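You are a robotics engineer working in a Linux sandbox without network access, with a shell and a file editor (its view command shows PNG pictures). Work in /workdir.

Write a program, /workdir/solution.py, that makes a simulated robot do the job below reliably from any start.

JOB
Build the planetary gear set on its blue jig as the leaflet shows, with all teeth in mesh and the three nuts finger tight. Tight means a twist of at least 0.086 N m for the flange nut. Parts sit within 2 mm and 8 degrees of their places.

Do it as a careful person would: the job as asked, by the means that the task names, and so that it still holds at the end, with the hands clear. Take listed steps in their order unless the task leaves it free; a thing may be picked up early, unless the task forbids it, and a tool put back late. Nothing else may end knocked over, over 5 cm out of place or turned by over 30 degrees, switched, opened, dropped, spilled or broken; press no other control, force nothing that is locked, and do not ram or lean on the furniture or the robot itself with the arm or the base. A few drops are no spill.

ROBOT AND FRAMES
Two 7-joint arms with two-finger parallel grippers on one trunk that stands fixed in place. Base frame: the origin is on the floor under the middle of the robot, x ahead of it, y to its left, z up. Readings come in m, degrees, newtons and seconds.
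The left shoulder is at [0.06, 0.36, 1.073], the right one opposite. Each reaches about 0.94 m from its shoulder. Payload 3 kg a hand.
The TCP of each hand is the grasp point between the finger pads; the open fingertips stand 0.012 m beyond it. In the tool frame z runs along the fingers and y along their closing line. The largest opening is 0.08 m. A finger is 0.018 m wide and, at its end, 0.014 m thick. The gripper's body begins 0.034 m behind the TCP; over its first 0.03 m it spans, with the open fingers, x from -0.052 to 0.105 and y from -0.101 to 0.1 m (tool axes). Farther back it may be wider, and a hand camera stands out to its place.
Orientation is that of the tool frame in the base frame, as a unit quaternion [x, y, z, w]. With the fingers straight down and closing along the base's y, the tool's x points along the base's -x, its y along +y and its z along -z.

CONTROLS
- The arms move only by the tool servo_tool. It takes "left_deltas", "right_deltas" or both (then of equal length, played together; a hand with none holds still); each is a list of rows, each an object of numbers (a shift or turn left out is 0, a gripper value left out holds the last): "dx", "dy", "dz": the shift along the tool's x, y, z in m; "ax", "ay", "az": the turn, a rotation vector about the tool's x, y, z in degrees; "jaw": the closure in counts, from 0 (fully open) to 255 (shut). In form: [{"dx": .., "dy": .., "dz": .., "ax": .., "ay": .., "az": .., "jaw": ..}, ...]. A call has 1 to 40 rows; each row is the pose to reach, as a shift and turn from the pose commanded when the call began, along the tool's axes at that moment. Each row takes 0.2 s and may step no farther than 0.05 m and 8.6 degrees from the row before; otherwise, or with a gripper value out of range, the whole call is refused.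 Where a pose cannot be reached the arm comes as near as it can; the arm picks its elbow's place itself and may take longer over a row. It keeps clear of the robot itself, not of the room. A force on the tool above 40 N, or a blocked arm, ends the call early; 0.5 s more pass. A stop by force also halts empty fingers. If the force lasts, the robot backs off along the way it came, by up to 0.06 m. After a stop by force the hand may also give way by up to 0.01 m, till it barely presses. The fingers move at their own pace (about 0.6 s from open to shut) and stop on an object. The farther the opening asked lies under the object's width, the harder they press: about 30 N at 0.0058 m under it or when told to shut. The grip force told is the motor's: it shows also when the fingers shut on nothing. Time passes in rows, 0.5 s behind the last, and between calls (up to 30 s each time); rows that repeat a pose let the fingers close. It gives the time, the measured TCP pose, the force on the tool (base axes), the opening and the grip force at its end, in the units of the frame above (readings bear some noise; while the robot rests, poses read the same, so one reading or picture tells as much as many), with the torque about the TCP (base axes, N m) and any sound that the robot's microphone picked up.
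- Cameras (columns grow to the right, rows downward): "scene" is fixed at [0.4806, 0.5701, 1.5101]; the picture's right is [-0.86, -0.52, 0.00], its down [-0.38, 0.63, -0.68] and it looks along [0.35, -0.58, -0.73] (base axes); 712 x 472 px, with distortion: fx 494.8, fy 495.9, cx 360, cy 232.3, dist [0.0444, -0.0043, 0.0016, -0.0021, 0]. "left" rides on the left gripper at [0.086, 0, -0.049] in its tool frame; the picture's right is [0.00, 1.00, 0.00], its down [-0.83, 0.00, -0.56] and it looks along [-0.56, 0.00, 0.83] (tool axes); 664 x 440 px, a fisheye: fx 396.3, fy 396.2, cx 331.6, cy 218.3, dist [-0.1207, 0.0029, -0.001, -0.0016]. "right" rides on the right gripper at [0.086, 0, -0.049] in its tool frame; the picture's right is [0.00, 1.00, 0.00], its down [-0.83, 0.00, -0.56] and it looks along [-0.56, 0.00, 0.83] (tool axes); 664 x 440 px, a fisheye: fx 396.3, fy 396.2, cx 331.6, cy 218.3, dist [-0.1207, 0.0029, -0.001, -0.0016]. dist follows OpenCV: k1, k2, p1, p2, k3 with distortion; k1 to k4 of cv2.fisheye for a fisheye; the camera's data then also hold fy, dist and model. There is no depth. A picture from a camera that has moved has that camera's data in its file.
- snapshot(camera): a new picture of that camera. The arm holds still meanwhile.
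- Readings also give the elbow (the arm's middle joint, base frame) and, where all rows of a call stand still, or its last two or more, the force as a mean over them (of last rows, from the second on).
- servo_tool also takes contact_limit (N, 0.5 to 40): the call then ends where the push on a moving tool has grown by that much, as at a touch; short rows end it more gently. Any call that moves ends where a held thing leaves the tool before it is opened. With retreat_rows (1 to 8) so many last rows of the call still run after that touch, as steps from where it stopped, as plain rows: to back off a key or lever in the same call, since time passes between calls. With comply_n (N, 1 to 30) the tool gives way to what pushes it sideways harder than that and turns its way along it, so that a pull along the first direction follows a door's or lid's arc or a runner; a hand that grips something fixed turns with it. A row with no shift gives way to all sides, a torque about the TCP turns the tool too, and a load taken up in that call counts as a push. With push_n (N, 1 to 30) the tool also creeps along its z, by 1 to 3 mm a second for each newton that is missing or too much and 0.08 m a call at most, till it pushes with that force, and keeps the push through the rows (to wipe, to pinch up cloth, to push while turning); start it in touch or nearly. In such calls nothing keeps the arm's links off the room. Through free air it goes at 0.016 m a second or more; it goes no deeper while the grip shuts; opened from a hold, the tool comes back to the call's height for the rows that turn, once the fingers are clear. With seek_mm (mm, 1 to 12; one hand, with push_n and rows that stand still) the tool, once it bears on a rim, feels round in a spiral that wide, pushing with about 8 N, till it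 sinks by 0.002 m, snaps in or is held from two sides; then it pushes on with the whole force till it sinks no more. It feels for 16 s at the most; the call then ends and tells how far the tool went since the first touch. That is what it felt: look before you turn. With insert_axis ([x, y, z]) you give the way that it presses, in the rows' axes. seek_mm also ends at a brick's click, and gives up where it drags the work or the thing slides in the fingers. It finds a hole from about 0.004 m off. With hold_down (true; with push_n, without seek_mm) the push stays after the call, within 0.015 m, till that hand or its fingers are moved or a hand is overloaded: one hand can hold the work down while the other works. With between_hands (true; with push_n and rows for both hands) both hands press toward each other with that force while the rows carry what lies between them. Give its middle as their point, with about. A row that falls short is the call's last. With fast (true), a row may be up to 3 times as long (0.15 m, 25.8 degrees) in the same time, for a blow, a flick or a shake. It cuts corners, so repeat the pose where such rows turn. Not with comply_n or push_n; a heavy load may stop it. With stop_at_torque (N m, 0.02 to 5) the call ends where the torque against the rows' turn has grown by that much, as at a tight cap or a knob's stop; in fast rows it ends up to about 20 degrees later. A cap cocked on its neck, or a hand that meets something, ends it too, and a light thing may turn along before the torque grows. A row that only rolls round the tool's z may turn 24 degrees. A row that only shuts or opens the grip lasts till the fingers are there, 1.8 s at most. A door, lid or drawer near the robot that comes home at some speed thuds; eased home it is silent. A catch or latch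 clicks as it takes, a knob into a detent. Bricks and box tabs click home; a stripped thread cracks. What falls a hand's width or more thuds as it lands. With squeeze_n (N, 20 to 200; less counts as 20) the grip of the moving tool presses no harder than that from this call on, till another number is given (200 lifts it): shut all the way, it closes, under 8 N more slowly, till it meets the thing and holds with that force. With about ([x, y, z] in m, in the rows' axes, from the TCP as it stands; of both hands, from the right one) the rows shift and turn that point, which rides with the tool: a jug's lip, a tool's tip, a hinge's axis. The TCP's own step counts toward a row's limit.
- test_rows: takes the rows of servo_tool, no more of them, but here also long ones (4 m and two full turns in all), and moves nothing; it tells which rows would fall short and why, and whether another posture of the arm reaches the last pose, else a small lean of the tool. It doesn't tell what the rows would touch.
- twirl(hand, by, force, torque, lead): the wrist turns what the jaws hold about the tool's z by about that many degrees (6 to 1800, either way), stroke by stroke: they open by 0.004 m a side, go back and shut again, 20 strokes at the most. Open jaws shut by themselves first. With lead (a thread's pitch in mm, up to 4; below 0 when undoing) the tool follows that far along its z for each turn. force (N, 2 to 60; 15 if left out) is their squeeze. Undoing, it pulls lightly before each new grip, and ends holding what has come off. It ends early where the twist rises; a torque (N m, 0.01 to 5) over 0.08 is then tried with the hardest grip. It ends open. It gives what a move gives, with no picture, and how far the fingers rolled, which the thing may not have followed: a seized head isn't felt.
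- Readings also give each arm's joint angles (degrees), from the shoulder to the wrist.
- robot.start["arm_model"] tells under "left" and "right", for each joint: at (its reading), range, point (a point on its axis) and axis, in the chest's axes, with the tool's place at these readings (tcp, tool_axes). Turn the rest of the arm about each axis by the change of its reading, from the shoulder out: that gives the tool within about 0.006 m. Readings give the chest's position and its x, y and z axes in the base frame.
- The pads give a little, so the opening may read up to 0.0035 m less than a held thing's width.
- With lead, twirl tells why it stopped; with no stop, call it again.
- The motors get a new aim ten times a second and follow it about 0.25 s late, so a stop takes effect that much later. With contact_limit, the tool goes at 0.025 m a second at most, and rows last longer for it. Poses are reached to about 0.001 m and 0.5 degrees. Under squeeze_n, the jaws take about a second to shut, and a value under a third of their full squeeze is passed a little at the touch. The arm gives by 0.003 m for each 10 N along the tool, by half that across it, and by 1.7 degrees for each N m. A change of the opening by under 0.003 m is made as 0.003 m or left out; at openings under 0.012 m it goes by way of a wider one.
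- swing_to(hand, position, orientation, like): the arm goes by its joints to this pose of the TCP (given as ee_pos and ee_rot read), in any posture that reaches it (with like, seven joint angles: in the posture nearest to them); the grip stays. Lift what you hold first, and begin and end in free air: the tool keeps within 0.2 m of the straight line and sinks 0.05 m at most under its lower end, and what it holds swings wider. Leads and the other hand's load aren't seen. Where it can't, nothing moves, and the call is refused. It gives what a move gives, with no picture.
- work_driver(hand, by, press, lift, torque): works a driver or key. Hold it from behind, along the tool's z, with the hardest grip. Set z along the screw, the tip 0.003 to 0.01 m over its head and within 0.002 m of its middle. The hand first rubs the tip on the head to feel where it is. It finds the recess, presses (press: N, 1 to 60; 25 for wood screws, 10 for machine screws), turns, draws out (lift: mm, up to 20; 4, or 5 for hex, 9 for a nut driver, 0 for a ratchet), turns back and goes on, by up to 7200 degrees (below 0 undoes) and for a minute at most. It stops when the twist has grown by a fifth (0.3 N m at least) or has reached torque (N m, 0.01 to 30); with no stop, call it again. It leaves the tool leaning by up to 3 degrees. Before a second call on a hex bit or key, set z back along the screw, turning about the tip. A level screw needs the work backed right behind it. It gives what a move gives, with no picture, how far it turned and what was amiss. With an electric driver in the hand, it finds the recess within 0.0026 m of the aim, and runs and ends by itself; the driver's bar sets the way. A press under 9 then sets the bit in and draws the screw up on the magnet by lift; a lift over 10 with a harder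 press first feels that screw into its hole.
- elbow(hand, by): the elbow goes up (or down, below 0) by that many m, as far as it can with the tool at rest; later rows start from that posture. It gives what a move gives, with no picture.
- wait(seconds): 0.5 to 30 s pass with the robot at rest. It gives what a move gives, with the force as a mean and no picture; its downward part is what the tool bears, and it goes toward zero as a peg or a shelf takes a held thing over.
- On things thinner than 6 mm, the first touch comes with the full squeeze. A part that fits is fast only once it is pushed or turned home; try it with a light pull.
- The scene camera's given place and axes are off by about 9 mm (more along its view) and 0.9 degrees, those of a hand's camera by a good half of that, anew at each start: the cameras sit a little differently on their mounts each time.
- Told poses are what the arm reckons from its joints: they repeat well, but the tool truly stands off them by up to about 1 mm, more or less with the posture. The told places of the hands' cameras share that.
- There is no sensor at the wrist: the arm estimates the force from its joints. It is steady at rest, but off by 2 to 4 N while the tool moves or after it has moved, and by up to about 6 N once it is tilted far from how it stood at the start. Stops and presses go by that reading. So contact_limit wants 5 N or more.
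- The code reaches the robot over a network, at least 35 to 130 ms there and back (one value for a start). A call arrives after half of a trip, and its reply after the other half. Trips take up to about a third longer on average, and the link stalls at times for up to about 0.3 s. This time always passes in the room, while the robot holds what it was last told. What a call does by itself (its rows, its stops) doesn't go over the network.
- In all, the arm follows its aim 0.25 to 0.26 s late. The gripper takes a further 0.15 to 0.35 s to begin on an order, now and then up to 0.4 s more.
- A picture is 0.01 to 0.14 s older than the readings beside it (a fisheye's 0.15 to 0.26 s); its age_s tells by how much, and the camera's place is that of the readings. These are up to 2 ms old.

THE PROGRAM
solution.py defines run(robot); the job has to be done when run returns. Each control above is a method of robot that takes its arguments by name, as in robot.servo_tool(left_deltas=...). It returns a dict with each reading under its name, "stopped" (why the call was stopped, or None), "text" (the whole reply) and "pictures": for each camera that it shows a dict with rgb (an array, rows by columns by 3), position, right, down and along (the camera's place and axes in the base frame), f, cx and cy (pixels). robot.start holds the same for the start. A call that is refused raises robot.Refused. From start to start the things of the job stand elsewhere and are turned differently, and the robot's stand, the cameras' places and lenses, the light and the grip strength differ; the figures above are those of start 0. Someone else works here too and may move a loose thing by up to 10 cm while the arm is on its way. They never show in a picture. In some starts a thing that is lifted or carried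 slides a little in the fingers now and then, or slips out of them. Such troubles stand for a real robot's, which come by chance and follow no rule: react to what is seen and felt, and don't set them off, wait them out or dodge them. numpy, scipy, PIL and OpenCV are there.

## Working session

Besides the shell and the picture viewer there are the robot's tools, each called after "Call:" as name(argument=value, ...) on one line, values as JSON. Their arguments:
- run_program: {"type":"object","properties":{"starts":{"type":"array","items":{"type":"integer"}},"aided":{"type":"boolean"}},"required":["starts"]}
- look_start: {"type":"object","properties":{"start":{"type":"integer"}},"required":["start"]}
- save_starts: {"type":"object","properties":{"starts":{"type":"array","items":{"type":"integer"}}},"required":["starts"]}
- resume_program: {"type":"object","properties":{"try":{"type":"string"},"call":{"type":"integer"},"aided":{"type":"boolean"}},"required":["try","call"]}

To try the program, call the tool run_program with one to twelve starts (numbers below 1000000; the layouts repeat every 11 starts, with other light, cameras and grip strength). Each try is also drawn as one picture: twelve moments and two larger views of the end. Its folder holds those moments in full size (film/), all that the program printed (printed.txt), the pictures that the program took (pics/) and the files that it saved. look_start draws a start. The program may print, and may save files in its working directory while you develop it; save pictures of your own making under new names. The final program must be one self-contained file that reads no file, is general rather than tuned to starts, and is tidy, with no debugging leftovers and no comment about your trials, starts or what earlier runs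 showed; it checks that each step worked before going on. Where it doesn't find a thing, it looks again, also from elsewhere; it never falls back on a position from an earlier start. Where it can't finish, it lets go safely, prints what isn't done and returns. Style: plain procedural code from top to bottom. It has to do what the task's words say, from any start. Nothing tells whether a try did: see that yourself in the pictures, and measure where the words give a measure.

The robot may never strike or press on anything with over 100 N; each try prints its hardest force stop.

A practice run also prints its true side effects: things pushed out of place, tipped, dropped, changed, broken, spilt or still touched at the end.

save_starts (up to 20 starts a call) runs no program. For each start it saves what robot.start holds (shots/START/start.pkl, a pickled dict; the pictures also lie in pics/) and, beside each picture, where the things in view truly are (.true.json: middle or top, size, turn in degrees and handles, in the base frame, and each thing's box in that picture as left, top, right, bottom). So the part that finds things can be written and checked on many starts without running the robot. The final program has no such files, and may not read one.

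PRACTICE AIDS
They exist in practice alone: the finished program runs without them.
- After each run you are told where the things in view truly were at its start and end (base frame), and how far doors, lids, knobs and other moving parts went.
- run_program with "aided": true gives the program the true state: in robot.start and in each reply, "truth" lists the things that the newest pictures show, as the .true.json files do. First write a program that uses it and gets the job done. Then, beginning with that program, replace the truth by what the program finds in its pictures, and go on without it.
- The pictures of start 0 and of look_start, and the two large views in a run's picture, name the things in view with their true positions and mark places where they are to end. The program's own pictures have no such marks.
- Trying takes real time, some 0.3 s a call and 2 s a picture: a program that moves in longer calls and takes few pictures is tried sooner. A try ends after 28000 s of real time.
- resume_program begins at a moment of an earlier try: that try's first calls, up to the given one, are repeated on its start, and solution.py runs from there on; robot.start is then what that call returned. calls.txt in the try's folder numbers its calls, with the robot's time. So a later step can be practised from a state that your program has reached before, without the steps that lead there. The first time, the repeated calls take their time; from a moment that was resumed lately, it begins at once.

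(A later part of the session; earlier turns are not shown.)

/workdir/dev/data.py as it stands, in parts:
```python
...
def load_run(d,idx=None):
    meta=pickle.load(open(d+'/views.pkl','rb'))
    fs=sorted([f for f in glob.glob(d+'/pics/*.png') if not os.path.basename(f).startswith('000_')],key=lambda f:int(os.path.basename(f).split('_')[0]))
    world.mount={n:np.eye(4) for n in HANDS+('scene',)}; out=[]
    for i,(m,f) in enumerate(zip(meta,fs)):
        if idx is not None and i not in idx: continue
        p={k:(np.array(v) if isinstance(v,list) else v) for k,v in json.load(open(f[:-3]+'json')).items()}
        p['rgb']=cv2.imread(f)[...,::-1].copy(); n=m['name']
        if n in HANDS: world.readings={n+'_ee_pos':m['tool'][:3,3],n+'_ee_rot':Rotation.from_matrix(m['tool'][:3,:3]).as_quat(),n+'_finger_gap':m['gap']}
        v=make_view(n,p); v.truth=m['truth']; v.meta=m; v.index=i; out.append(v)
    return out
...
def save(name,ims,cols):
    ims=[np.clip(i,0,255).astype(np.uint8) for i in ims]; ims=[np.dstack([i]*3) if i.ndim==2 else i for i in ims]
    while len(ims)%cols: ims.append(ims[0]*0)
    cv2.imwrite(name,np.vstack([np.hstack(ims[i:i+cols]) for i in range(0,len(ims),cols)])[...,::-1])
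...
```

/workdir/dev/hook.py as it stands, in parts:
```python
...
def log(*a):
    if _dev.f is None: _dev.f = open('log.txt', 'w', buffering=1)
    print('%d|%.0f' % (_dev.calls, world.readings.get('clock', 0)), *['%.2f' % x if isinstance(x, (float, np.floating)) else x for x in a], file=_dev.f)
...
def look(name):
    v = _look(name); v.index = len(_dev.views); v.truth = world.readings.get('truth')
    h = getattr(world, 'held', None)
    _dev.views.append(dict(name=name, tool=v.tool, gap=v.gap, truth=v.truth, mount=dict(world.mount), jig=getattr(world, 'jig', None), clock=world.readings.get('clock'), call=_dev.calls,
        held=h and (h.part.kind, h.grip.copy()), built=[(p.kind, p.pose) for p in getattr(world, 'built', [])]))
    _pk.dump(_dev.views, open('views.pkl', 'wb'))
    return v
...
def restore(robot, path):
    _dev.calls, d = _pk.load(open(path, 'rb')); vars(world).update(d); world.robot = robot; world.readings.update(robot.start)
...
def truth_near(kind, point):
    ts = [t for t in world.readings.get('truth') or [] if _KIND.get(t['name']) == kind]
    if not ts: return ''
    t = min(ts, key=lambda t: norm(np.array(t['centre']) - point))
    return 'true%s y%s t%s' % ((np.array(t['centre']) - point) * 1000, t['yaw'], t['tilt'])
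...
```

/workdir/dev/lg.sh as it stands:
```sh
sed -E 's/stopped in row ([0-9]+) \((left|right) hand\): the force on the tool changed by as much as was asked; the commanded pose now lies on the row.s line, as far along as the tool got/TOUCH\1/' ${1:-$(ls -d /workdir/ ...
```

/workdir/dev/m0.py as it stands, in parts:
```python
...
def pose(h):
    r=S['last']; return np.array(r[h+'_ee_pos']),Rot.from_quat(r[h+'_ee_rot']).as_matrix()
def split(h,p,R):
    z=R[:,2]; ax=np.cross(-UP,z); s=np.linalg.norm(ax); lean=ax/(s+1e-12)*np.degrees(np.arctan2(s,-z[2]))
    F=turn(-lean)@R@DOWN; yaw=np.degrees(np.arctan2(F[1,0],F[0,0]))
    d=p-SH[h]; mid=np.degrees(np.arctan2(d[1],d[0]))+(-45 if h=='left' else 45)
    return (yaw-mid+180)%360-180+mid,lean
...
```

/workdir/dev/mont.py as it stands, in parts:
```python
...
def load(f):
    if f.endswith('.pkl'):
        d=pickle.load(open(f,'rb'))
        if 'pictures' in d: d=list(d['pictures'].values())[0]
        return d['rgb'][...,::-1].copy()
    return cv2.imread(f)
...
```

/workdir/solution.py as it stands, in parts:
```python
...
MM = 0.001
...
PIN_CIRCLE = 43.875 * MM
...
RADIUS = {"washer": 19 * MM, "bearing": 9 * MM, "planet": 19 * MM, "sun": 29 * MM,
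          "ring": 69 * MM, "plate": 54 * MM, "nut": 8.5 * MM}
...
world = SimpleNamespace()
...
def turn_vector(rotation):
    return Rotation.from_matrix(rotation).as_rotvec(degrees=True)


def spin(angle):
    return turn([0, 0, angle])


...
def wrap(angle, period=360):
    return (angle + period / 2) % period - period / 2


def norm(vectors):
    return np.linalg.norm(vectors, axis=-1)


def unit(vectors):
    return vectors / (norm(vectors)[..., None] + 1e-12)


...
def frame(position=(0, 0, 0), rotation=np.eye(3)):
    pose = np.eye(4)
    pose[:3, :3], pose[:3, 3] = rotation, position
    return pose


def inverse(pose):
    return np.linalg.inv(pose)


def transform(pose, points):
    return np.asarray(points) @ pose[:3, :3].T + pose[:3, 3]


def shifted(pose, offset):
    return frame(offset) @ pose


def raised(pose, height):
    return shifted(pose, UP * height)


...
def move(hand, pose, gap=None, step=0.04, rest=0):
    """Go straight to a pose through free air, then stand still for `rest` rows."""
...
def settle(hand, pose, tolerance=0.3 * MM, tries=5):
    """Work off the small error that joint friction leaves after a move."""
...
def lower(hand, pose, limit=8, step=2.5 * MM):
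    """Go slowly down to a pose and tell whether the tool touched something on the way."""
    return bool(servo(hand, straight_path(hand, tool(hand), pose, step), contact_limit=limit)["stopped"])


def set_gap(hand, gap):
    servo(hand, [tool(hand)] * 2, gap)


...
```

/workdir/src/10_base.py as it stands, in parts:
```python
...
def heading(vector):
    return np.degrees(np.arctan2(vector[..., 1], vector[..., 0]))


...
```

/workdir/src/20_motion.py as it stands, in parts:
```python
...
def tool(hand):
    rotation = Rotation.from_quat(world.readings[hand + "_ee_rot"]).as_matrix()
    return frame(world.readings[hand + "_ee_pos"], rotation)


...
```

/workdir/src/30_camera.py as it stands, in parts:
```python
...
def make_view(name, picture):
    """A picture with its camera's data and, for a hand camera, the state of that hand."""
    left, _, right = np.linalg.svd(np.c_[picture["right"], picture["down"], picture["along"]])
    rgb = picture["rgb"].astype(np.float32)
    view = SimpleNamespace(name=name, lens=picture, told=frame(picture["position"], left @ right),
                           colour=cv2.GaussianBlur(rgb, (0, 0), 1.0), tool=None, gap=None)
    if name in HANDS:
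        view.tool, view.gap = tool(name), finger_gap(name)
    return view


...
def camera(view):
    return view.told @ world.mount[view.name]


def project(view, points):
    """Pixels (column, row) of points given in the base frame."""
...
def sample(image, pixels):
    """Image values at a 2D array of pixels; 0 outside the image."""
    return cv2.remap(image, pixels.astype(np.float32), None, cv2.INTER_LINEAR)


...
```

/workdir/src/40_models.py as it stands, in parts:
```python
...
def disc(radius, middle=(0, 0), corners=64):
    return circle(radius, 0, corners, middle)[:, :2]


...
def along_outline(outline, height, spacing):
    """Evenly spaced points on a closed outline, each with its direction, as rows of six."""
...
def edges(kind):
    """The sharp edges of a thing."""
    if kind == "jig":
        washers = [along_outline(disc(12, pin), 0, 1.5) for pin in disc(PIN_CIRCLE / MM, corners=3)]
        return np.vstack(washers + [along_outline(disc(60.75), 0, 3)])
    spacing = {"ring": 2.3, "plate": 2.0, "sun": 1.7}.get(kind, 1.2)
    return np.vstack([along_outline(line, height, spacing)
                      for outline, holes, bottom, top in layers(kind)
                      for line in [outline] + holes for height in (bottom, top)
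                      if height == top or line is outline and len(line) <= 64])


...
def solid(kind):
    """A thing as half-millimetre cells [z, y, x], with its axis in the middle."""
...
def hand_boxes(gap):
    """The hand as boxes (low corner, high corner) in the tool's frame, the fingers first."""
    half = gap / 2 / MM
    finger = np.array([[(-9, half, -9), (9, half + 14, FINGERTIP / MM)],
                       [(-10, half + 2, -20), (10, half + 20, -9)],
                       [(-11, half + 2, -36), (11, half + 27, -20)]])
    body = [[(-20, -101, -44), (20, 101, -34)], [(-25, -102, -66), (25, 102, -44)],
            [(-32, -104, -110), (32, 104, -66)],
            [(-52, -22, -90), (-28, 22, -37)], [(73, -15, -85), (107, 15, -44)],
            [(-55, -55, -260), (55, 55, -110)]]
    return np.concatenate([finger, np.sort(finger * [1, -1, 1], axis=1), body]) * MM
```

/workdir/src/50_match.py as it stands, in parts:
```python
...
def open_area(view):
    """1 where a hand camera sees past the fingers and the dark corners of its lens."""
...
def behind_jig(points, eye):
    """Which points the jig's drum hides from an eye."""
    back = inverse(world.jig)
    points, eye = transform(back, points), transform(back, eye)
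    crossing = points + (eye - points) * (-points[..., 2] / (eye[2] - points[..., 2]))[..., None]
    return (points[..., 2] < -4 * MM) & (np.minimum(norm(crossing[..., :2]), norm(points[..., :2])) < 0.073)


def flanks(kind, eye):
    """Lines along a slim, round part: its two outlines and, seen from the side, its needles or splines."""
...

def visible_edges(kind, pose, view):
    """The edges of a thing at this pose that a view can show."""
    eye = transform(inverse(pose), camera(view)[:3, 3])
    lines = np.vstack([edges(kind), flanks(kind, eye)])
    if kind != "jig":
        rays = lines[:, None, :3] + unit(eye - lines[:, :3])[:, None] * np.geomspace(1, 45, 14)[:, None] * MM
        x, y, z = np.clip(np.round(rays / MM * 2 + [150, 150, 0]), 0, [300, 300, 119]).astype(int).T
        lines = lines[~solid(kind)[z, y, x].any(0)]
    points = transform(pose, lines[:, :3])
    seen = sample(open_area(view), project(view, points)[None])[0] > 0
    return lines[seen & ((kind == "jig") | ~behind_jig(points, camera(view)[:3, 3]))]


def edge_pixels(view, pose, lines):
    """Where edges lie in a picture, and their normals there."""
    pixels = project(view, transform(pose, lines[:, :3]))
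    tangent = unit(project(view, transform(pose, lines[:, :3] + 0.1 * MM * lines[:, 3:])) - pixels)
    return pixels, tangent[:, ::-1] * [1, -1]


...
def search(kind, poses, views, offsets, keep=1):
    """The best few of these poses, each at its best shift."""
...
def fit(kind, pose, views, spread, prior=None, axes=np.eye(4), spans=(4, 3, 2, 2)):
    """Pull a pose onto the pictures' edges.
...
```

```bash
cd /workdir
sed -n '/^34[5-9] /p;/^35[0-3] /p' runs/008_start18/trace.txt | cut -c1-220; echo; sed -n '/^34[0-6] /p' runs/008_start19/trace.txt | cut -c1-220
cat > tmp/t.py <<'EOF'
exec(open('dev/data.py').read())
ims=[]
for d,calls in (('runs/008_start18',(346,)),('runs/008_start19',(336,346))):
    meta=pickle.load(open(d+'/views.pkl','rb'))
    V=load_run(d,[i for i,m in enumerate(meta) if m['call'] in calls])
    for v in V: ims.append(v.lens['rgb']); print(v.tool[:3,3]*1000,heading(-v.tool[:3,0]))
    for i,m in enumerate(meta):
        if m['call'] in (97,98,376,421,466): print(d,m['call'],m['tool'][:3,3]*1000,[t['centre'] for t in m['truth'] if t['name'] in (['needle bearing'] if m['call']<100 else ['flange nut'])])
ims.append(load_run(d,[i for i,m in enumerate(meta) if m['call']==376])[0].lens['rgb'])
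save('tmp/a.png',ims,2)
EOF
python3 tmp/t.py
```

```text
345 548.4 servo l 3  [772.2  78.8 862.4] F [-0.1 -0.1 -3.1] M -0.04 gap 10.0 
347 549.6 servo l 2  [772.   78.  860.3] F [ 0.   0.2 -3.9] M -0.01 gap 10.0 
348 550.5 servo l 2  [772.   78.3 859.5] F [-0.1  0.1 -4. ] M -0.01 gap 10.0 
349 556.5 servo l 26 {'contact_limit': 8} [772.7  78.5 814.6] F [-0.5 -0.8 -3. ] M -0.04 gap 10.0 stopped in row 26 (left hand): the force on the tool changed by as much as was asked; the commanded pose now l
350 574.7 servo l 2 {'push_n': 8, 'seek_mm': 3} [765.   77.9 800.2] F [-4.9  4.3  6.1] M -0.25 gap 10.0  ('the left tool went since the first touch', [-0.0069, 0.0003, -0.0028])
351 576.7 servo l 2  [765.1  78.  800.4] F [0.1 0.5 1.2] M -0.02 gap 16.0 
352 577.7 servo l 6  [765.3  77.8 800.3] F [ 1.6 -1.3  1.3] M 0.02 gap 16.2 stopped in row 2 (left hand): the force on the tool passed its limit at 142 N (the readings are from after the
353 579.1 servo l 4  [765.   78.5 889.4] F [0.3 0.2 0.7] M 0.06 gap 16.2 

340 498.7 servo l 2  [770.4  78.5 857.1] F [-0.8 -1.8 -4.5] M 0.14 gap 10.0 
341 499.7 servo l 2  [769.8  77.8 857.7] F [-1.3 -0.2 -4.1] M -0.06 gap 10.0 
342 505.6 servo l 26 {'contact_limit': 8} [770.9  78.3 812.5] F [ 0.7 -0.3 -2.7] M 0.34 gap 10.0 stopped in row 26 (left hand): the force on the tool changed by as much as was asked; the commanded pose now l
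343 510.9 servo l 2 {'push_n': 8, 'seek_mm': 3} [772.3  78.7 805. ] F [ 0.7 -1.6  0.3] M 0.00 gap 10.0 stopped in row 2 (left hand): it sank and bears again, or is held from two sides; the commanded pose is now th ('the 
344 512.1 servo l 2  [772.3  78.3 805. ] F [-1.3 -1.4  1.3] M -0.09 gap 17.0 
345 513.9 servo l 6  [772.5  78.6 850.5] F [-2.3 -2.1 -0.8] M 0.11 gap 17.0 
[772.2  78.8 862.4] -9.755761720923598
runs/008_start18 98 [629.6 -49.5 786.7] [[0.565, -0.156, 0.749], [0.574, -0.039, 0.749], [0.754, -0.196, 0.757]]
runs/008_start18 376 [738.6 -64.6 899.8] [[0.615, -0.129, 0.763], [0.615, -0.195, 0.763], [0.615, -0.261, 0.763]]
[769.8  78.  859.9] -10.44132962778418
[772.5  78.6 850.5] -10.331171654634504
runs/008_start19 97 [570.6  10.2 787.1] [[0.77, -0.203, 0.757], [0.578, 0.103, 0.749], [0.725, -0.161, 0.757]]
runs/008_start19 376 [ 606.8 -136.3  804.4] [[0.609, -0.137, 0.763], [0.61, -0.203, 0.763], [0.611, -0.269, 0.763]]
runs/008_start19 421 [ 607.1 -137.1  803.2] [[0.609, -0.137, 0.763], [0.61, -0.203, 0.763], [0.611, -0.269, 0.763]]
runs/008_start19 466 [ 607.1 -137.1  804.8] [[0.609, -0.137, 0.763], [0.61, -0.203, 0.763], [0.611, -0.269, 0.763]]
```

View /workdir/tmp/a.png

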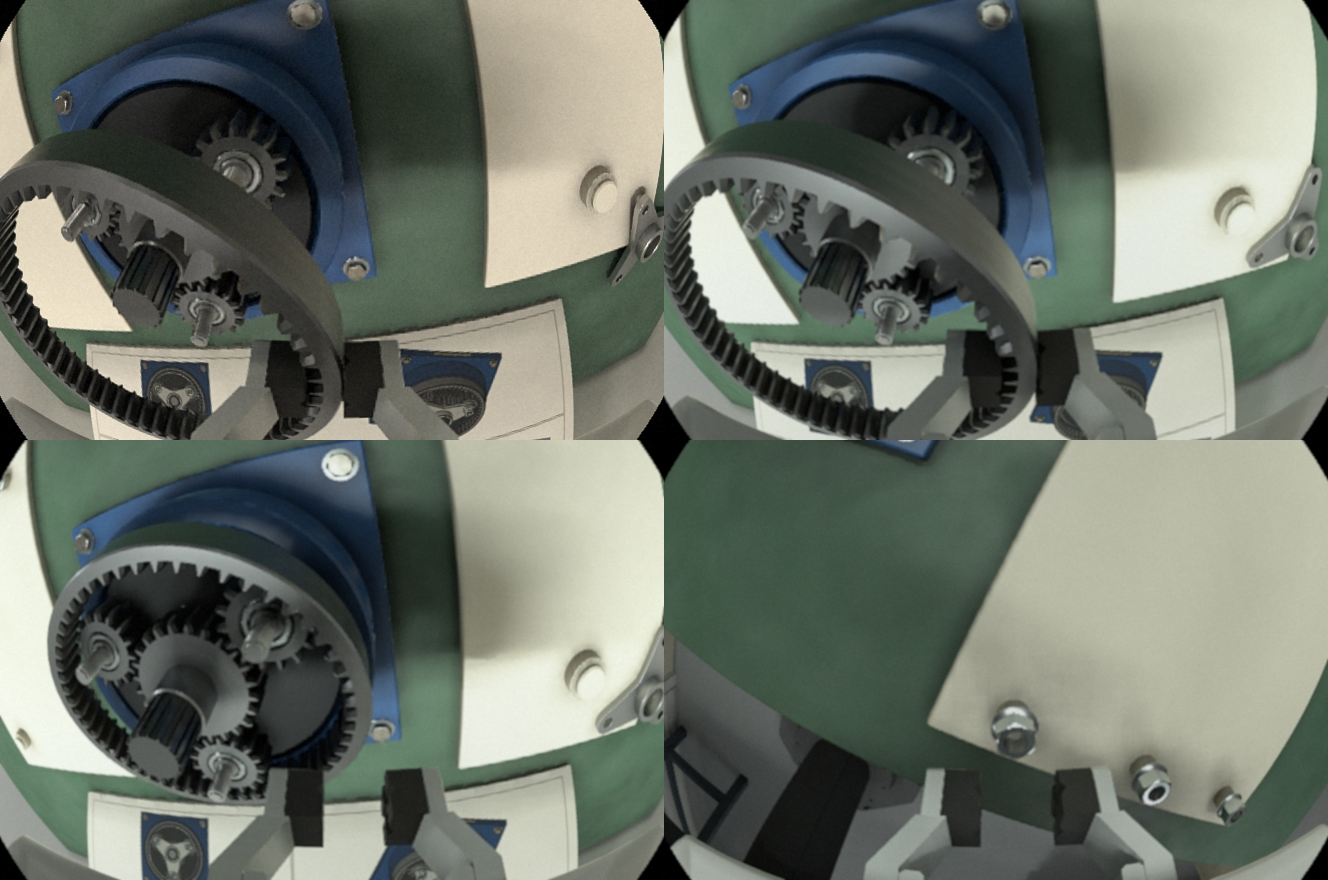

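```bash
cd /workdir; python3 - <<'EOF'
s=open('src/50_match.py').read()
a=s.index('def visible_edges'); b=s.index('def edge_pixels')
s=s[:a]+'''def hidden_by(kind, pose, points, eye):
    """Which points a part hides from an eye."""
    back = inverse(pose)
    points, eye = transform(back, points), transform(back, eye)
    rays = points[:, None] / MM + unit(eye - points)[:, None] * np.r_[1, 1.5, 2, 3, 4, 6:64:4][:, None]
    x, y, z = np.clip(np.round(rays * 2 + [150, 150, 0]), 0, [300, 300, 119]).astype(int).T
    return solid(kind)[z, y, x].any(0)


def visible_edges(kind, pose, view):
    """The edges of a thing at this pose that a view can show."""
    eye = camera(view)[:3, 3]
    lines = np.vstack([edges(kind), flanks(kind, transform(inverse(pose), eye))])
    points = transform(pose, lines[:, :3])
    seen = sample(open_area(view), project(view, points)[None])[0] > 0
    if kind in RADIUS:
        seen &= ~hidden_by(kind, pose, points, eye) & ~behind_jig(points, eye)
    for other, where in view.blockers:
        if other != kind and norm(where[:3, 3] - pose[:3, 3]) < 0.1:
            seen &= ~hidden_by(other, where, points, eye)
    return lines[seen]


'''+s[b:]
s=s.replace("(points[..., 2] < -4 * MM)","(points[..., 2] < -8 * MM)")
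open('src/50_match.py','w').write(s)
s=open('src/30_camera.py').read()
s=s.replace("tool=None, gap=None)","tool=None, gap=None,\n                           blockers=[(part.kind, part.pose) for part in world.built])")
open('src/30_camera.py','w').write(s)
s=open('src/40_models.py').read()
s=s.replace('''    spacing = {"ring"''','''    if kind == "gears":
        rounds = [(disc(radius, pin), height) for pin in disc(PIN_CIRCLE / MM, corners=3)
                  for radius, height in ((9.1, 18), (4, 37))]
        rounds += [(disc(12), 18), (disc(10.3), 58), (disc(60.75), 0)]
        return np.vstack([along_outline(outline, height, 1.2) for outline, height in rounds])
    spacing = {"ring"''')
s=s.replace("[[(-20, -101, -44), (20, 101, -34)], [(-25, -102, -66), (25, 102, -44)]","[[(-20, -101, -46), (20, 101, -36)], [(-25, -102, -66), (25, 102, -46)]")
open('src/40_models.py','w').write(s)
s=open('dev/data.py').read()
s=s.replace("v=make_view(n,p);","world.built=[SimpleNamespace(kind=k,pose=q) for k,q in m.get('built',[])]; v=make_view(n,p);")
s+='''
def views_at(d,test):
    meta=pickle.load(open(d+'/views.pkl','rb')); V=load_run(d,[i for i,m in enumerate(meta) if test(m)])
    if V: world.mount,world.jig=V[-1].meta['mount'],V[-1].meta['jig']
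    return V
def dpose(a, b):
    d = inverse(a) @ b
    return np.r_[d[:3, 3] * 1000, turn_vector(d[:3, :3])]
'''
open('dev/data.py','w').write(s)
EOF
cat > dev/e2.py <<'EOF'
def measure(hand):
    v = look(hand); h = world.held; exp = v.tool @ inverse(h.grip)
    s1, ring = fit('ring', exp, [v], [2, 1, 2, 2, 2, 2], axes=h.grip, spans=(8, 5, 3, 2, 2))
    v.blockers.append(('ring', ring))
    s2, jig = fit('gears', world.jig, [v], [2, 2, 2, .5, .5, .5], spans=(6, 4, 3, 2, 2))
    s3, sun = search('sun', [jig @ frame(rotation=spin(a)) for a in np.arange(0, 15, .5)], [v], np.zeros((1, 3)))[0]
    sy = heading((inverse(jig) @ sun)[:3, 0])
    ph = []
    for i in range(3):
        P = jig @ frame(rotation=spin(120 * i)) @ frame([PIN_CIRCLE, 0, 0])
        s, p = search('planet', [P @ frame(rotation=spin(a)) for a in np.arange(-12, 12, .5)], [v], np.zeros((1, 3)))[0]
        ph += [s * 10, heading((inverse(P) @ p)[:3, 0])]
    d = dpose(jig, ring); ry = heading((inverse(jig) @ ring)[:3, 0])
    err = wrap(ry - 360 / 108 + sy * 24 / 54, 360 / 54)
    log('ring', s1, dpose(exp @ h.grip, ring @ h.grip), 'gears', s2, dpose(world.jig, jig), 'sun', s3, sy, np.array(ph), 'rel', d[:3], err)
    return d[:3], err, ring
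def run(robot):
    st = _os.getcwd().split('start')[-1].split('_')[0]
    restore(robot, f'/workdir/runs/008_start{st}/cp_8.pkl'); hand = world.held.hand; g = world.held.grip
    try:
        T = raised(world.goal, .022) @ g
        lower(hand, T, step=.004); settle(hand, T)
        for i in range(3):
            d, err, ring = measure(hand)
            if i == 2: break
            c = frame(ring[:3, 3])
            T = shifted(c @ frame(rotation=spin(-err)) @ inverse(c) @ tool(hand), -world.jig[:3, :2] @ d[:2] * MM)
            settle(hand, T); log('settled', dpose(T, tool(hand)))
        for z in (16, 12, 7):
            t = lower(hand, raised(T, (z - 22) * MM), step=.0015); log(z, t, dpose(T, tool(hand)), np.array(world.readings[hand + '_ft_force']), np.array(world.readings[hand + '_moment']) * 10)
            measure(hand)
            if t: break
    except Exception: log(_tb.format_exc())
EOF
cat src/*.py dev/hook.py dev/e2.py > solution.py; grep "CP 8" runs/008_start1?/log.txt; sed -n '347,350p' runs/008_start18/calls.txt | cut -c1-150
```

```text
runs/008_start18/log.txt:348|550 CP 8
runs/008_start19/log.txt:341|500 CP 8
347 549.6 s servo_tool
348 550.5 s servo_tool
349 556.5 s servo_tool
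350 574.7 s servo_tool
```

Call:
resume_program(try="008_start18", call=348)

```text
start 18: the program ran to its end; ended at 569 s after 19 calls; force stops 0; side effects: pl ring is still touched; picture: runs/009_start18/film.png
truly, at the start (base frame, m): bronze thrust washer middle [0.833, -0.247, 0.759], turned -90.0 degrees; needle bearing middle [0.565, -0.156, 0.749], turned 5.0 degrees; planet gear middle [0.81, -0.384, 0.749], turned -59.0 degrees; needle bearing middle [0.629, -0.05, 0.749], turned -159.0 degrees; planet gear middle [0.617, 0.022, 0.749], turned 126.0 degrees; needle bearing middle [0.754, -0.196, 0.757], turned 45.0 degrees; planet gear middle [0.732, -0.301, 0.754], turned -10.0 degrees; sun gear middle [0.935, -0.283, 0.769], turned 53.0 degrees; ring gear middle [0.614, 0.261, 0.757], turned -48.0 degrees; three-armed plate middle [0.855, 0.328, 0.754], turned 3.0 degrees; flange nut middle [0.615, -0.129, 0.763], turned -90.0 degrees; flange nut middle [0.615, -0.195, 0.763], turned -90.0 degrees; flange nut middle [0.615, -0.261, 0.763], turned -90.0 degrees
truly, at the end (base frame, m): needle bearing middle [0.738, 0.053, 0.789], turned 91.0 degrees; planet gear middle [0.738, 0.053, 0.789], turned 28.0 degrees; needle bearing middle [0.804, 0.015, 0.789], turned 126.0 degrees; planet gear middle [0.804, 0.015, 0.789], turned 73.0 degrees; needle bearing middle [0.738, -0.023, 0.789], turned 67.0 degrees; planet gear middle [0.738, -0.023, 0.789], turned 51.0 degrees; sun gear middle [0.76, 0.015, 0.809], turned 13.0 degrees; ring gear middle [0.759, 0.016, 0.801], turned 58.0 degrees; three-armed plate middle [0.855, 0.328, 0.754], turned 3.0 degrees; flange nut middle [0.615, -0.129, 0.763], turned -90.0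 degrees; flange nut middle [0.615, -0.195, 0.763], turned -90.0 degrees; flange nut middle [0.615, -0.261, 0.763], turned -90.0 degrees; parts board middle [0.725, 0.237, 0.751], turned -88.0 degrees; leaflet middle [0.997, 0.025, 0.873], turned -91.0 degrees; parts board middle [0.735, -0.195, 0.751], turned -90.0 degrees
```

Call:
resume_program(try="008_start19", call=341)

```text
start 19: the program ran to its end; ended at 519 s after 20 calls; force stops 0; side effects: pl ring is still touched; picture: runs/010_start19/film.png
truly, at the start (base frame, m): bronze thrust washer middle [0.829, -0.251, 0.759], turned -89.0 degrees; needle bearing middle [0.77, -0.203, 0.757], turned 174.0 degrees; planet gear middle [0.623, 0.073, 0.749], turned -134.0 degrees; needle bearing middle [0.572, 0.011, 0.749], turned 80.0 degrees; planet gear middle [0.606, -0.045, 0.749], turned 39.0 degrees; needle bearing middle [0.725, -0.161, 0.757], turned -105.0 degrees; planet gear middle [0.923, -0.271, 0.749], turned 170.0 degrees; sun gear middle [0.718, -0.09, 0.774], turned -90.0 degrees; ring gear middle [0.638, 0.261, 0.756], turned -92.0 degrees; three-armed plate middle [0.829, 0.287, 0.756], turned 81.0 degrees; flange nut middle [0.609, -0.137, 0.763], turned -89.0 degrees; flange nut middle [0.61, -0.203, 0.763], turned -89.0 degrees; flange nut middle [0.611, -0.269, 0.763], turned -89.0 degrees; parts board middle [0.735, 0.21, 0.751], turned -90.0 degrees; parts board middle [0.73, -0.201, 0.751], turned -89.0 degrees
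truly, at the end (base frame, m): needle bearing middle [0.738, 0.053, 0.789], turned -90.0 degrees; planet gear middle [0.738, 0.053, 0.789], turned -169.0 degrees; needle bearing middle [0.804, 0.015, 0.789], turned -99.0 degrees; planet gear middle [0.804, 0.015, 0.789], turned 22.0 degrees; needle bearing middle [0.738, -0.023, 0.789], turned -160.0 degrees; planet gear middle [0.738, -0.023, 0.789], turned 169.0 degrees; sun gear middle [0.76, 0.015, 0.809], turned -105.0 degrees; ring gear middle [0.761, 0.014, 0.798], turned 30.0 degrees; three-armed plate middle [0.829, 0.287, 0.756], turned 81.0 degrees; flange nut middle [0.609, -0.137, 0.763], turned -89.0 degrees; flange nut middle [0.61, -0.203, 0.763], turned -89.0 degrees; flange nut middle [0.611, -0.269, 0.763], turned -89.0 degrees; parts board middle [0.735, 0.21, 0.751], turned -90.0 degrees; leaflet middle [0.996, 0.015, 0.873], turned -90.0 degrees; parts board middle [0.73, -0.201, 0.751], turned -89.0 degrees
```

```bash
cd /workdir; for d in $(ls -d runs/* | tail -2); do echo $d; bash dev/lg.sh $d; done
```

```text
runs/009_start18
355|558 ring 0.53 [-0.4 -0.1 -0.3 -1.5 -0.9 -0.7] gears 0.53 [-1.   1.3  0.5  0.5 -0.5  0.4] sun 0.40 0.50 [2.5 4.  2.4 1.5 2.1 0. ] rel [ 2.2 -1.2 20.8] 0.19
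357|561 settled [-0.1 -0.3 -0.1  0.  -0.  -0.2]
358|561 ring 0.54 [-0.3 -0.1 -0.4 -1.5 -1.1 -0.6] gears 0.50 [-1.5  0.7  0.3  0.3  0.   0.1] sun 0.37 10.50 [ 1.1  1.   2.2  2.5  3.5 -1. ] rel [ 0.4  0.3 21.2] -1.77
360|563 settled [-0.1 -0.2 -0.2  0.1 -0.2  0.3]
361|563 ring 0.56 [ 0.1  0.3 -0.5 -1.6 -1.1 -0.7] gears 0.53 [-1.7  0.8  0.3  0.2  0.  -0.1] sun 0.36 10.50 [ 1.1  0.5  3.   2.5  3.6 -1.5] rel [-0.2  0.  21.5] -0.03
362|565 16 False [-0.2  0.1  5.   0.1 -0.5  0.1] [-0.2 -2.3 -0.7] [ 2.7 -1.6  0.1]
363|565 ring 0.56 [-0.1  0.1 -0.6 -1.3 -1.1 -0.8] gears 0.41 [-2.   0.5  0.5  0.3  0.3  0.1] sun 0.37 12.00 [ 0.7 -0.   2.6  2.   3.1 -2. ] rel [ 0.8  0.3 16.6] 0.78
364|567 12 False [-0.1  0.1  9.6 -0.1 -0.1  0. ] [-1.  -2.4  0.4] [ 4.8 -1.6  0.4]
365|567 ring 0.40 [ 1.   0.7 -1.3 -0.7 -2.6 -0.4] gears 0.36 [-1.6  0.2  0.7 -0.4 -0.1 -0.5] sun 0.48 13.00 [ 3.6 -0.5  4.   4.   2.2  1. ] rel [-0.7  1.1 13. ] 1.50
366|569 7 False [-0.4  0.3 11.7  0.3 -0.1 -0.3] [-1.7 -0.8  4.9] [-0.5 -3.9 -0.6]
367|569 ring 0.35 [ 1.6  0.5 -1.4 -0.2 -2.8 -0.4] gears 0.38 [-0.8  0.7  0.   0.3 -0.1  0.1] sun 0.38 14.00 [1.9 2.5 3.7 2.  2.9 1. ] rel [-1.5  0.4 12.6] 1.55
runs/010_start19
346|505 ring 0.64 [ 1.5  0.  -0.5 -0.7  0.6 -2. ] gears 0.57 [-1.1  1.8  1.2  0.6 -0.4  0.4] sun 0.47 1.00 [ 3.2  2.5  2.9  1.   3.4 -0.5] rel [ 2.  -1.6 20.2] 2.24
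348|508 settled [ 0.2 -0.  -0.4  0.  -0.  -0.2]
349|508 ring 0.65 [ 1.8  0.2 -0.4 -0.7  0.7 -2. ] gears 0.40 [ 0.5 -0.5 -0.5  0.3  0.5 -0.1] sun 0.49 0.50 [ 3.1 -0.   1.4  4.   3.4  2. ] rel [-2.3  2.5 22.1] 0.43
354|513 settled [ 0.3  0.5 -0.1 -0.1  0.1 -0.1]
355|513 ring 0.63 [ 1.1  0.1 -0.5 -0.7  0.5 -1.9] gears 0.54 [-1.   2.2  1.3  0.6 -0.1 -0.1] sun 0.43 1.50 [ 3.6  3.   2.3 -1.5  2.6 -0. ] rel [ 2.3 -2.3 20.6] 0.46
356|515 16 False [-0.6 -0.2  4.7  0.1  0.1  0.1] [-1.5  2.5 -0.7] [ 0.2  0.2 -0.7]
357|515 ring 0.48 [ 1.2  0.  -0.1 -0.3  0.2 -1.1] gears 0.52 [-1.1  1.2  1.   0.1 -0.6  0.3] sun 0.44 0.50 [2.7 1.5 3.4 2.  2.8 1. ] rel [ 2.1 -2.4 16.2] -1.36
358|517 12 False [ 0.9  0.4 11.3 -0.  -0.1  0.1] [-2.   2.6 -1.4] [ 3.2  0.2 -0.7]
359|517 ring 0.48 [ 0.7 -0.2  0.4 -0.4  3.1 -1.2] gears 0.43 [-0.7  0.2  0.8  0.3 -0.3  1. ] sun 0.52 13.50 [ 5.2 -0.   3.  -0.   4.5  0.5] rel [-0.1 -0.6  9.1] -2.97
360|519 7 True [ 0.5  0.6 12.3 -0.1  0.   0.3] [-3.4  2.1 -1.6] [ 2.2  0.9 -0.8]
361|519 ring 0.34 [-0.6 -0.1  0.7 -0.1  2.5 -0.4] gears 0.36 [ 0.3 -0.1  0.2  0.1 -0.5  1. ] sun 0.50 14.00 [ 5.1 -0.5  3.  -1.   4.7  2. ] rel [-0.3 -0.3  8.6] 3.09
```

```bash
cd /workdir; cat >> dev/data.py <<'EOF'
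def draw(v,items,box,k=2.0,gam=.7):
    x0,y0,x1,y1=box; im=cv2.resize(v.lens['rgb'][y0:y1,x0:x1],None,fx=k,fy=k,interpolation=cv2.INTER_CUBIC); im=(255*(im/255.)**gam).astype(np.uint8)
    for (kind,pose),c in zip(items,[(255,0,0),(0,255,0),(255,255,0),(0,255,255)]*4):
        for x,y in np.round((project(v,transform(pose,visible_edges(kind,pose,v)[:,:3]))-[x0,y0]+.5)*k-1).astype(int):
            if x>=0 and y>=0: im[y:y+2,x:x+2]=c
    return im
EOF
cat > tmp/t.py <<'EOF'
exec(open('dev/data.py').read())
ims=[]
for d,c in (('runs/009_start18',361),('runs/010_start19',355)):
    v=views_at(d,lambda m:m['call']==c)[0]; g=v.meta['held'][1]; exp=v.tool@inverse(g)
    s1, ring = fit('ring', exp, [v], [2, 1, 2, 2, 2, 2], axes=g, spans=(8, 5, 3, 2, 2))
    v.blockers.append(('ring', ring))
    s2, jig = fit('gears', world.jig, [v], [2, 2, 2, .5, .5, .5], spans=(6, 4, 3, 2, 2))
    ims.append(draw(v,[('ring',ring),('gears',jig),('sun',jig)],(0,110,370,440),2))
save('tmp/a.png',ims,2)
EOF
python3 tmp/t.py
```

```text
(no output)
```

View /workdir/tmp/a.png

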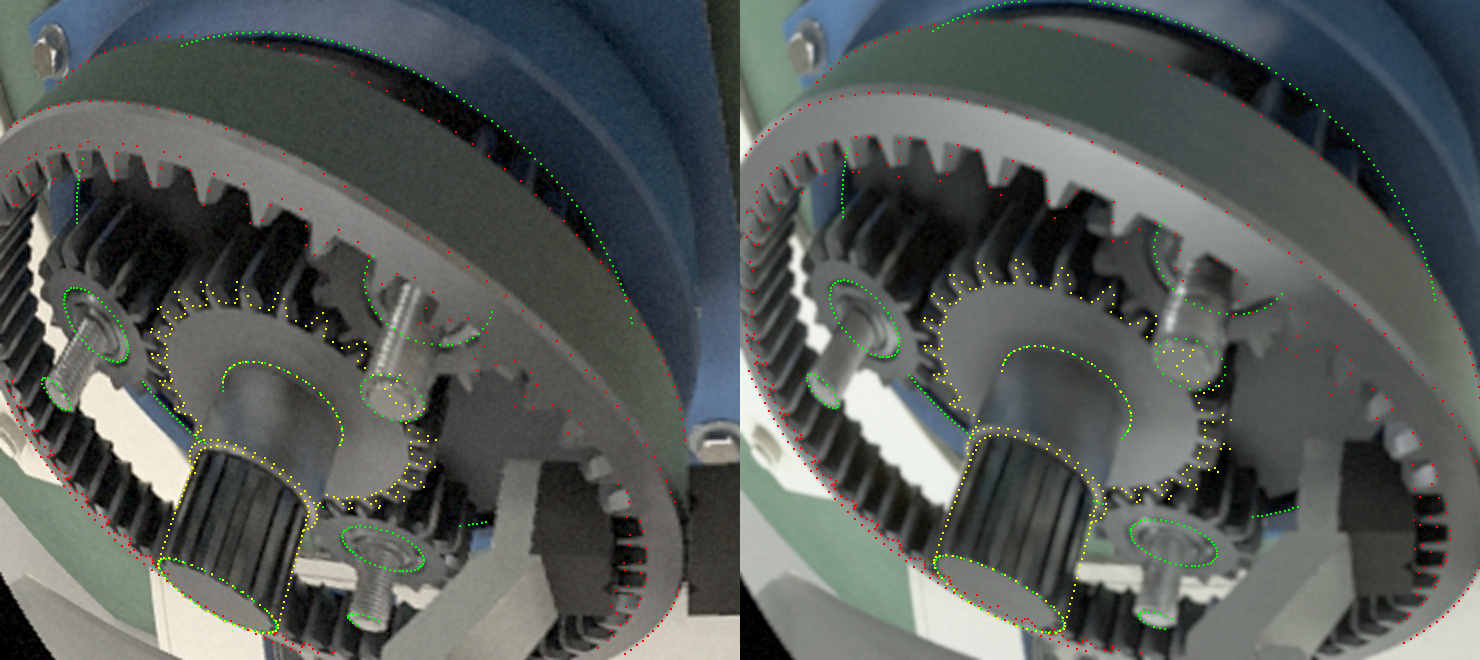

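```bash
cd /workdir; cat > dev/e2.py <<'EOF'
def state(hand):
    look(hand); return truth_near('ring', np.array([.76, .015, .789]))
def run(robot):
    st = _os.getcwd().split('start')[-1].split('_')[0]
    restore(robot, f'/workdir/runs/008_start{st}/cp_8.pkl'); hand = world.held.hand; g = world.held.grip
    try:
        T0 = shifted(world.goal @ g, [-.002, .0005, 0])
        first = True
        for off in [(0, 0, 0), (0, 0, 0), (1.5, 0, 0), (0, 1.5, 0), (0, -1.5, 0), (0, 0, 1.7), (0, 0, 3.3), (-2.5, 0, 0), (0, 2.5, 0), (0, -2.5, 0), (2.5, 0, 0), (1.5, 1.5, 2.5)]:
            c = frame(world.jig[:3, 3])
            T = shifted(c @ frame(rotation=spin(off[2])) @ inverse(c) @ T0, np.r_[off[:2], 0] * MM)
            if first: lower(hand, raised(T, .022), step=.004)
            first = False
            settle(hand, raised(T, .022))
            t = lower(hand, raised(T, .010), limit=6, step=.0015); a = (t, dpose(T, tool(hand))[:3], np.array(world.readings[hand + '_ft_force']), np.array(world.readings[hand + '_moment']) * 10, state(hand))
            set_gap(hand, .017); s = state(hand); log(off, *a, '->', s)
            if truth_z() > .7915: break
            move(hand, raised(T0, .004), step=.002); settle(hand, raised(T0, .004)); set_gap(hand, 0)
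            move(hand, raised(T0, .027), step=.004); T0z = T0
            T0 = T0
            world.extra = .004
    except Exception: log(_tb.format_exc())
def truth_z(): return [t for t in world.readings['truth'] if t['name'] == 'ring gear'][0]['centre'][2]
EOF
sed -i 's/settle(hand, raised(T, .022))/T = raised(T, getattr(world, "extra", 0)); settle(hand, raised(T, .022))/' dev/e2.py
cat src/*.py dev/hook.py dev/e2.py > solution.py
```

```text
(no output)
```

Call:
resume_program(try="008_start18", call=348, aided=true)

```text
start 18: the program ran to its end; ended at 571 s after 18 calls; force stops 0; side effects: pl ring is still touched; picture: runs/011_start18/film.png
truly, at the start (base frame, m): bronze thrust washer middle [0.833, -0.247, 0.759], turned -90.0 degrees; needle bearing middle [0.565, -0.156, 0.749], turned 5.0 degrees; planet gear middle [0.81, -0.384, 0.749], turned -59.0 degrees; needle bearing middle [0.629, -0.05, 0.749], turned -159.0 degrees; planet gear middle [0.617, 0.022, 0.749], turned 126.0 degrees; needle bearing middle [0.754, -0.196, 0.757], turned 45.0 degrees; planet gear middle [0.732, -0.301, 0.754], turned -10.0 degrees; sun gear middle [0.935, -0.283, 0.769], turned 53.0 degrees; ring gear middle [0.614, 0.261, 0.757], turned -48.0 degrees; three-armed plate middle [0.855, 0.328, 0.754], turned 3.0 degrees; flange nut middle [0.615, -0.129, 0.763], turned -90.0 degrees; flange nut middle [0.615, -0.195, 0.763], turned -90.0 degrees; flange nut middle [0.615, -0.261, 0.763], turned -90.0 degrees
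truly, at the end (base frame, m): needle bearing middle [0.738, 0.053, 0.789], turned 91.0 degrees; planet gear middle [0.738, 0.053, 0.789], turned 32.0 degrees; needle bearing middle [0.804, 0.015, 0.79], turned 135.0 degrees; planet gear middle [0.804, 0.015, 0.791], turned 81.0 degrees; needle bearing middle [0.738, -0.023, 0.789], turned 70.0 degrees; planet gear middle [0.738, -0.023, 0.79], turned 56.0 degrees; sun gear middle [0.76, 0.015, 0.809], turned 10.0 degrees; ring gear middle [0.76, 0.015, 0.795], turned 59.0 degrees; three-armed plate middle [0.855, 0.328, 0.754], turned 3.0 degrees; flange nut middle [0.615, -0.129, 0.763], turned -90.0 degrees; flange nut middle [0.615, -0.195, 0.763], turned -90.0 degrees; flange nut middle [0.615, -0.261, 0.763], turned -90.0 degrees; parts board middle [0.725, 0.237, 0.751], turned -88.0 degrees; leaflet middle [0.997, 0.025, 0.873], turned -91.0 degrees; parts board middle [0.735, -0.195, 0.751], turned -90.0 degrees
```

```bash
cd /workdir; bash dev/lg.sh
```

```text
358|562 (0, 0, 0) False [ -0.3  -0.  -10.2] [-0.7 -2.2 -0.5] [1.4 0.1 0. ] true[ 0.  1. 10.] y57.0 t1 -> true[0. 0. 0.] y57.0 t0
366|571 Traceback (most recent call last):
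  File "solution.py", line 1172, in run
    move(hand, raised(T0, .027), step=.004); T0z = T0
    ~~~~^^^^^^^^^^^^^^^^^^^^^^^^^^^^^^^^^^^
  File "solution.py", line 224, in move
    raise Setback(f"the {hand} hand was held up: {reply['stopped'] or 'out of reach'}")
<run_path>.Setback: the left hand was held up: out of reach
```

```bash
cd /workdir; tail -7 runs/011_start18/trace.txt | cut -c1-200
```

```text
360 564.2 servo l 2  [770.   78.1 803. ] F [ 1.4 -0.4  6.1] M 0.12 gap 17.0 
361 565.1 servo l 2  [770.4  78.5 803.2] F [-1.3  1.1  6.4] M -0.08 gap 17.0 
362 566.1 servo l 2  [770.6  78.6 803.5] F [0.4 0.5 7.5] M 0.02 gap 17.0 
363 567.1 servo l 2  [770.2  78.6 803.3] F [1.4 0.  8.2] M 0.06 gap 17.0 
364 568.1 servo l 2  [770.4  78.5 803.1] F [-0.9  1.1  9.9] M 0.03 gap 17.0 
365 569.3 servo l 2  [770.3  78.5 803.2] F [0.8 0.7 9.9] M 0.09 gap 9.9 
366 571.1 servo l 6  [768.6  77.2 814. ] F [ 6.1 -6.3 -8.4] M 0.10 gap 9.9 
```

```bash
cd /workdir; python3 - <<'EOF'
s=open('src/40_models.py').read()
s=s.replace("[[(-20, -101, -46), (20, 101, -36)], [(-25, -102, -66), (25, 102, -46)]","[[(-20, -101, -44), (20, 101, -34)], [(-25, -102, -66), (25, 102, -44)]")
open('src/40_models.py','w').write(s)
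s=open('dev/e2.py').read()
s=s.replace("move(hand, raised(T0, .004), step=.002); settle(hand, raised(T0, .004))","move(hand, raised(T0, .0065), step=.002); settle(hand, raised(T0, .0065))").replace("world.extra = .004","world.extra = .0065").replace("move(hand, raised(T0, .027), step=.004); T0z = T0","move(hand, raised(T0, .029), step=.003); look(hand); log('   up', [round(t['centre'][2]*1000) for t in world.readings['truth'] if 'gear' in t['name']])")
open('dev/e2.py','w').write(s)
EOF
cat src/*.py dev/hook.py dev/e2.py > solution.py
```

```text
(no output)
```

Call:
resume_program(try="008_start18", call=348, aided=true)

```text
start 18: the program ran to its end; ended at 603 s after 46 calls; force stops 0; side effects: pl ring is still touched; picture: runs/012_start18/film.png
truly, at the start (base frame, m): bronze thrust washer middle [0.833, -0.247, 0.759], turned -90.0 degrees; needle bearing middle [0.565, -0.156, 0.749], turned 5.0 degrees; planet gear middle [0.81, -0.384, 0.749], turned -59.0 degrees; needle bearing middle [0.629, -0.05, 0.749], turned -159.0 degrees; planet gear middle [0.617, 0.022, 0.749], turned 126.0 degrees; needle bearing middle [0.754, -0.196, 0.757], turned 45.0 degrees; planet gear middle [0.732, -0.301, 0.754], turned -10.0 degrees; sun gear middle [0.935, -0.283, 0.769], turned 53.0 degrees; ring gear middle [0.614, 0.261, 0.757], turned -48.0 degrees; three-armed plate middle [0.855, 0.328, 0.754], turned 3.0 degrees; flange nut middle [0.615, -0.129, 0.763], turned -90.0 degrees; flange nut middle [0.615, -0.195, 0.763], turned -90.0 degrees; flange nut middle [0.615, -0.261, 0.763], turned -90.0 degrees
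truly, at the end (base frame, m): needle bearing middle [0.738, 0.053, 0.789], turned 90.0 degrees; planet gear middle [0.738, 0.053, 0.789], turned 33.0 degrees; needle bearing middle [0.804, 0.015, 0.789], turned 137.0 degrees; planet gear middle [0.804, 0.015, 0.789], turned 81.0 degrees; needle bearing middle [0.738, -0.023, 0.789], turned 68.0 degrees; planet gear middle [0.738, -0.023, 0.789], turned 56.0 degrees; sun gear middle [0.76, 0.015, 0.809], turned 10.0 degrees; ring gear middle [0.76, 0.015, 0.789], turned 59.0 degrees; three-armed plate middle [0.855, 0.328, 0.754], turned 3.0 degrees; flange nut middle [0.615, -0.129, 0.763], turned -90.0 degrees; flange nut middle [0.615, -0.195, 0.763], turned -90.0 degrees; flange nut middle [0.615, -0.261, 0.763], turned -90.0 degrees; parts board middle [0.725, 0.237, 0.751], turned -88.0 degrees; leaflet middle [0.997, 0.025, 0.873], turned -91.0 degrees; parts board middle [0.735, -0.195, 0.751], turned -90.0 degrees
```

```bash
cd /workdir; bash dev/lg.sh
```

```text
358|562 (0, 0, 0) False [ -0.3  -0.  -10.2] [-0.7 -2.2 -0.5] [1.4 0.1 0. ] true[ 0.  1. 10.] y57.0 t1 -> true[0. 0. 0.] y57.0 t0
366|570    up [789, 790, 790, 809, 797]
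375|580 (0, 0, 0) True [  1.5  -1.6 -14.4] [ 2.7 -4.9 -2.8] [3.1 0.  2.1] true[0. 0. 8.] y59.0 t5 -> true[0. 1. 0.] y59.0 t0
384|591    up [789, 790, 791, 809, 798]
393|601 (1.5, 0, 0) False [  1.   -1.  -12.6] [ -8.  -25.2  -3. ] [-2.6  1.8 -1.1] true[0. 0. 7.] y59.0 t4 -> true[0. 0. 0.] y59.0 t0
394|603 Traceback (most recent call last):
  File "solution.py", line 1171, in run
    move(hand, raised(T0, .0065), step=.002); settle(hand, raised(T0, .0065)); set_gap(hand, 0)
    ~~~~^^^^^^^^^^^^^^^^^^^^^^^^^^^^^^^^^^^^
  File "solution.py", line 224, in move
    raise Setback(f"the {hand} hand was held up: {reply['stopped'] or 'out of reach'}")
<run_path>.Setback: the left hand was held up: out of reach
```

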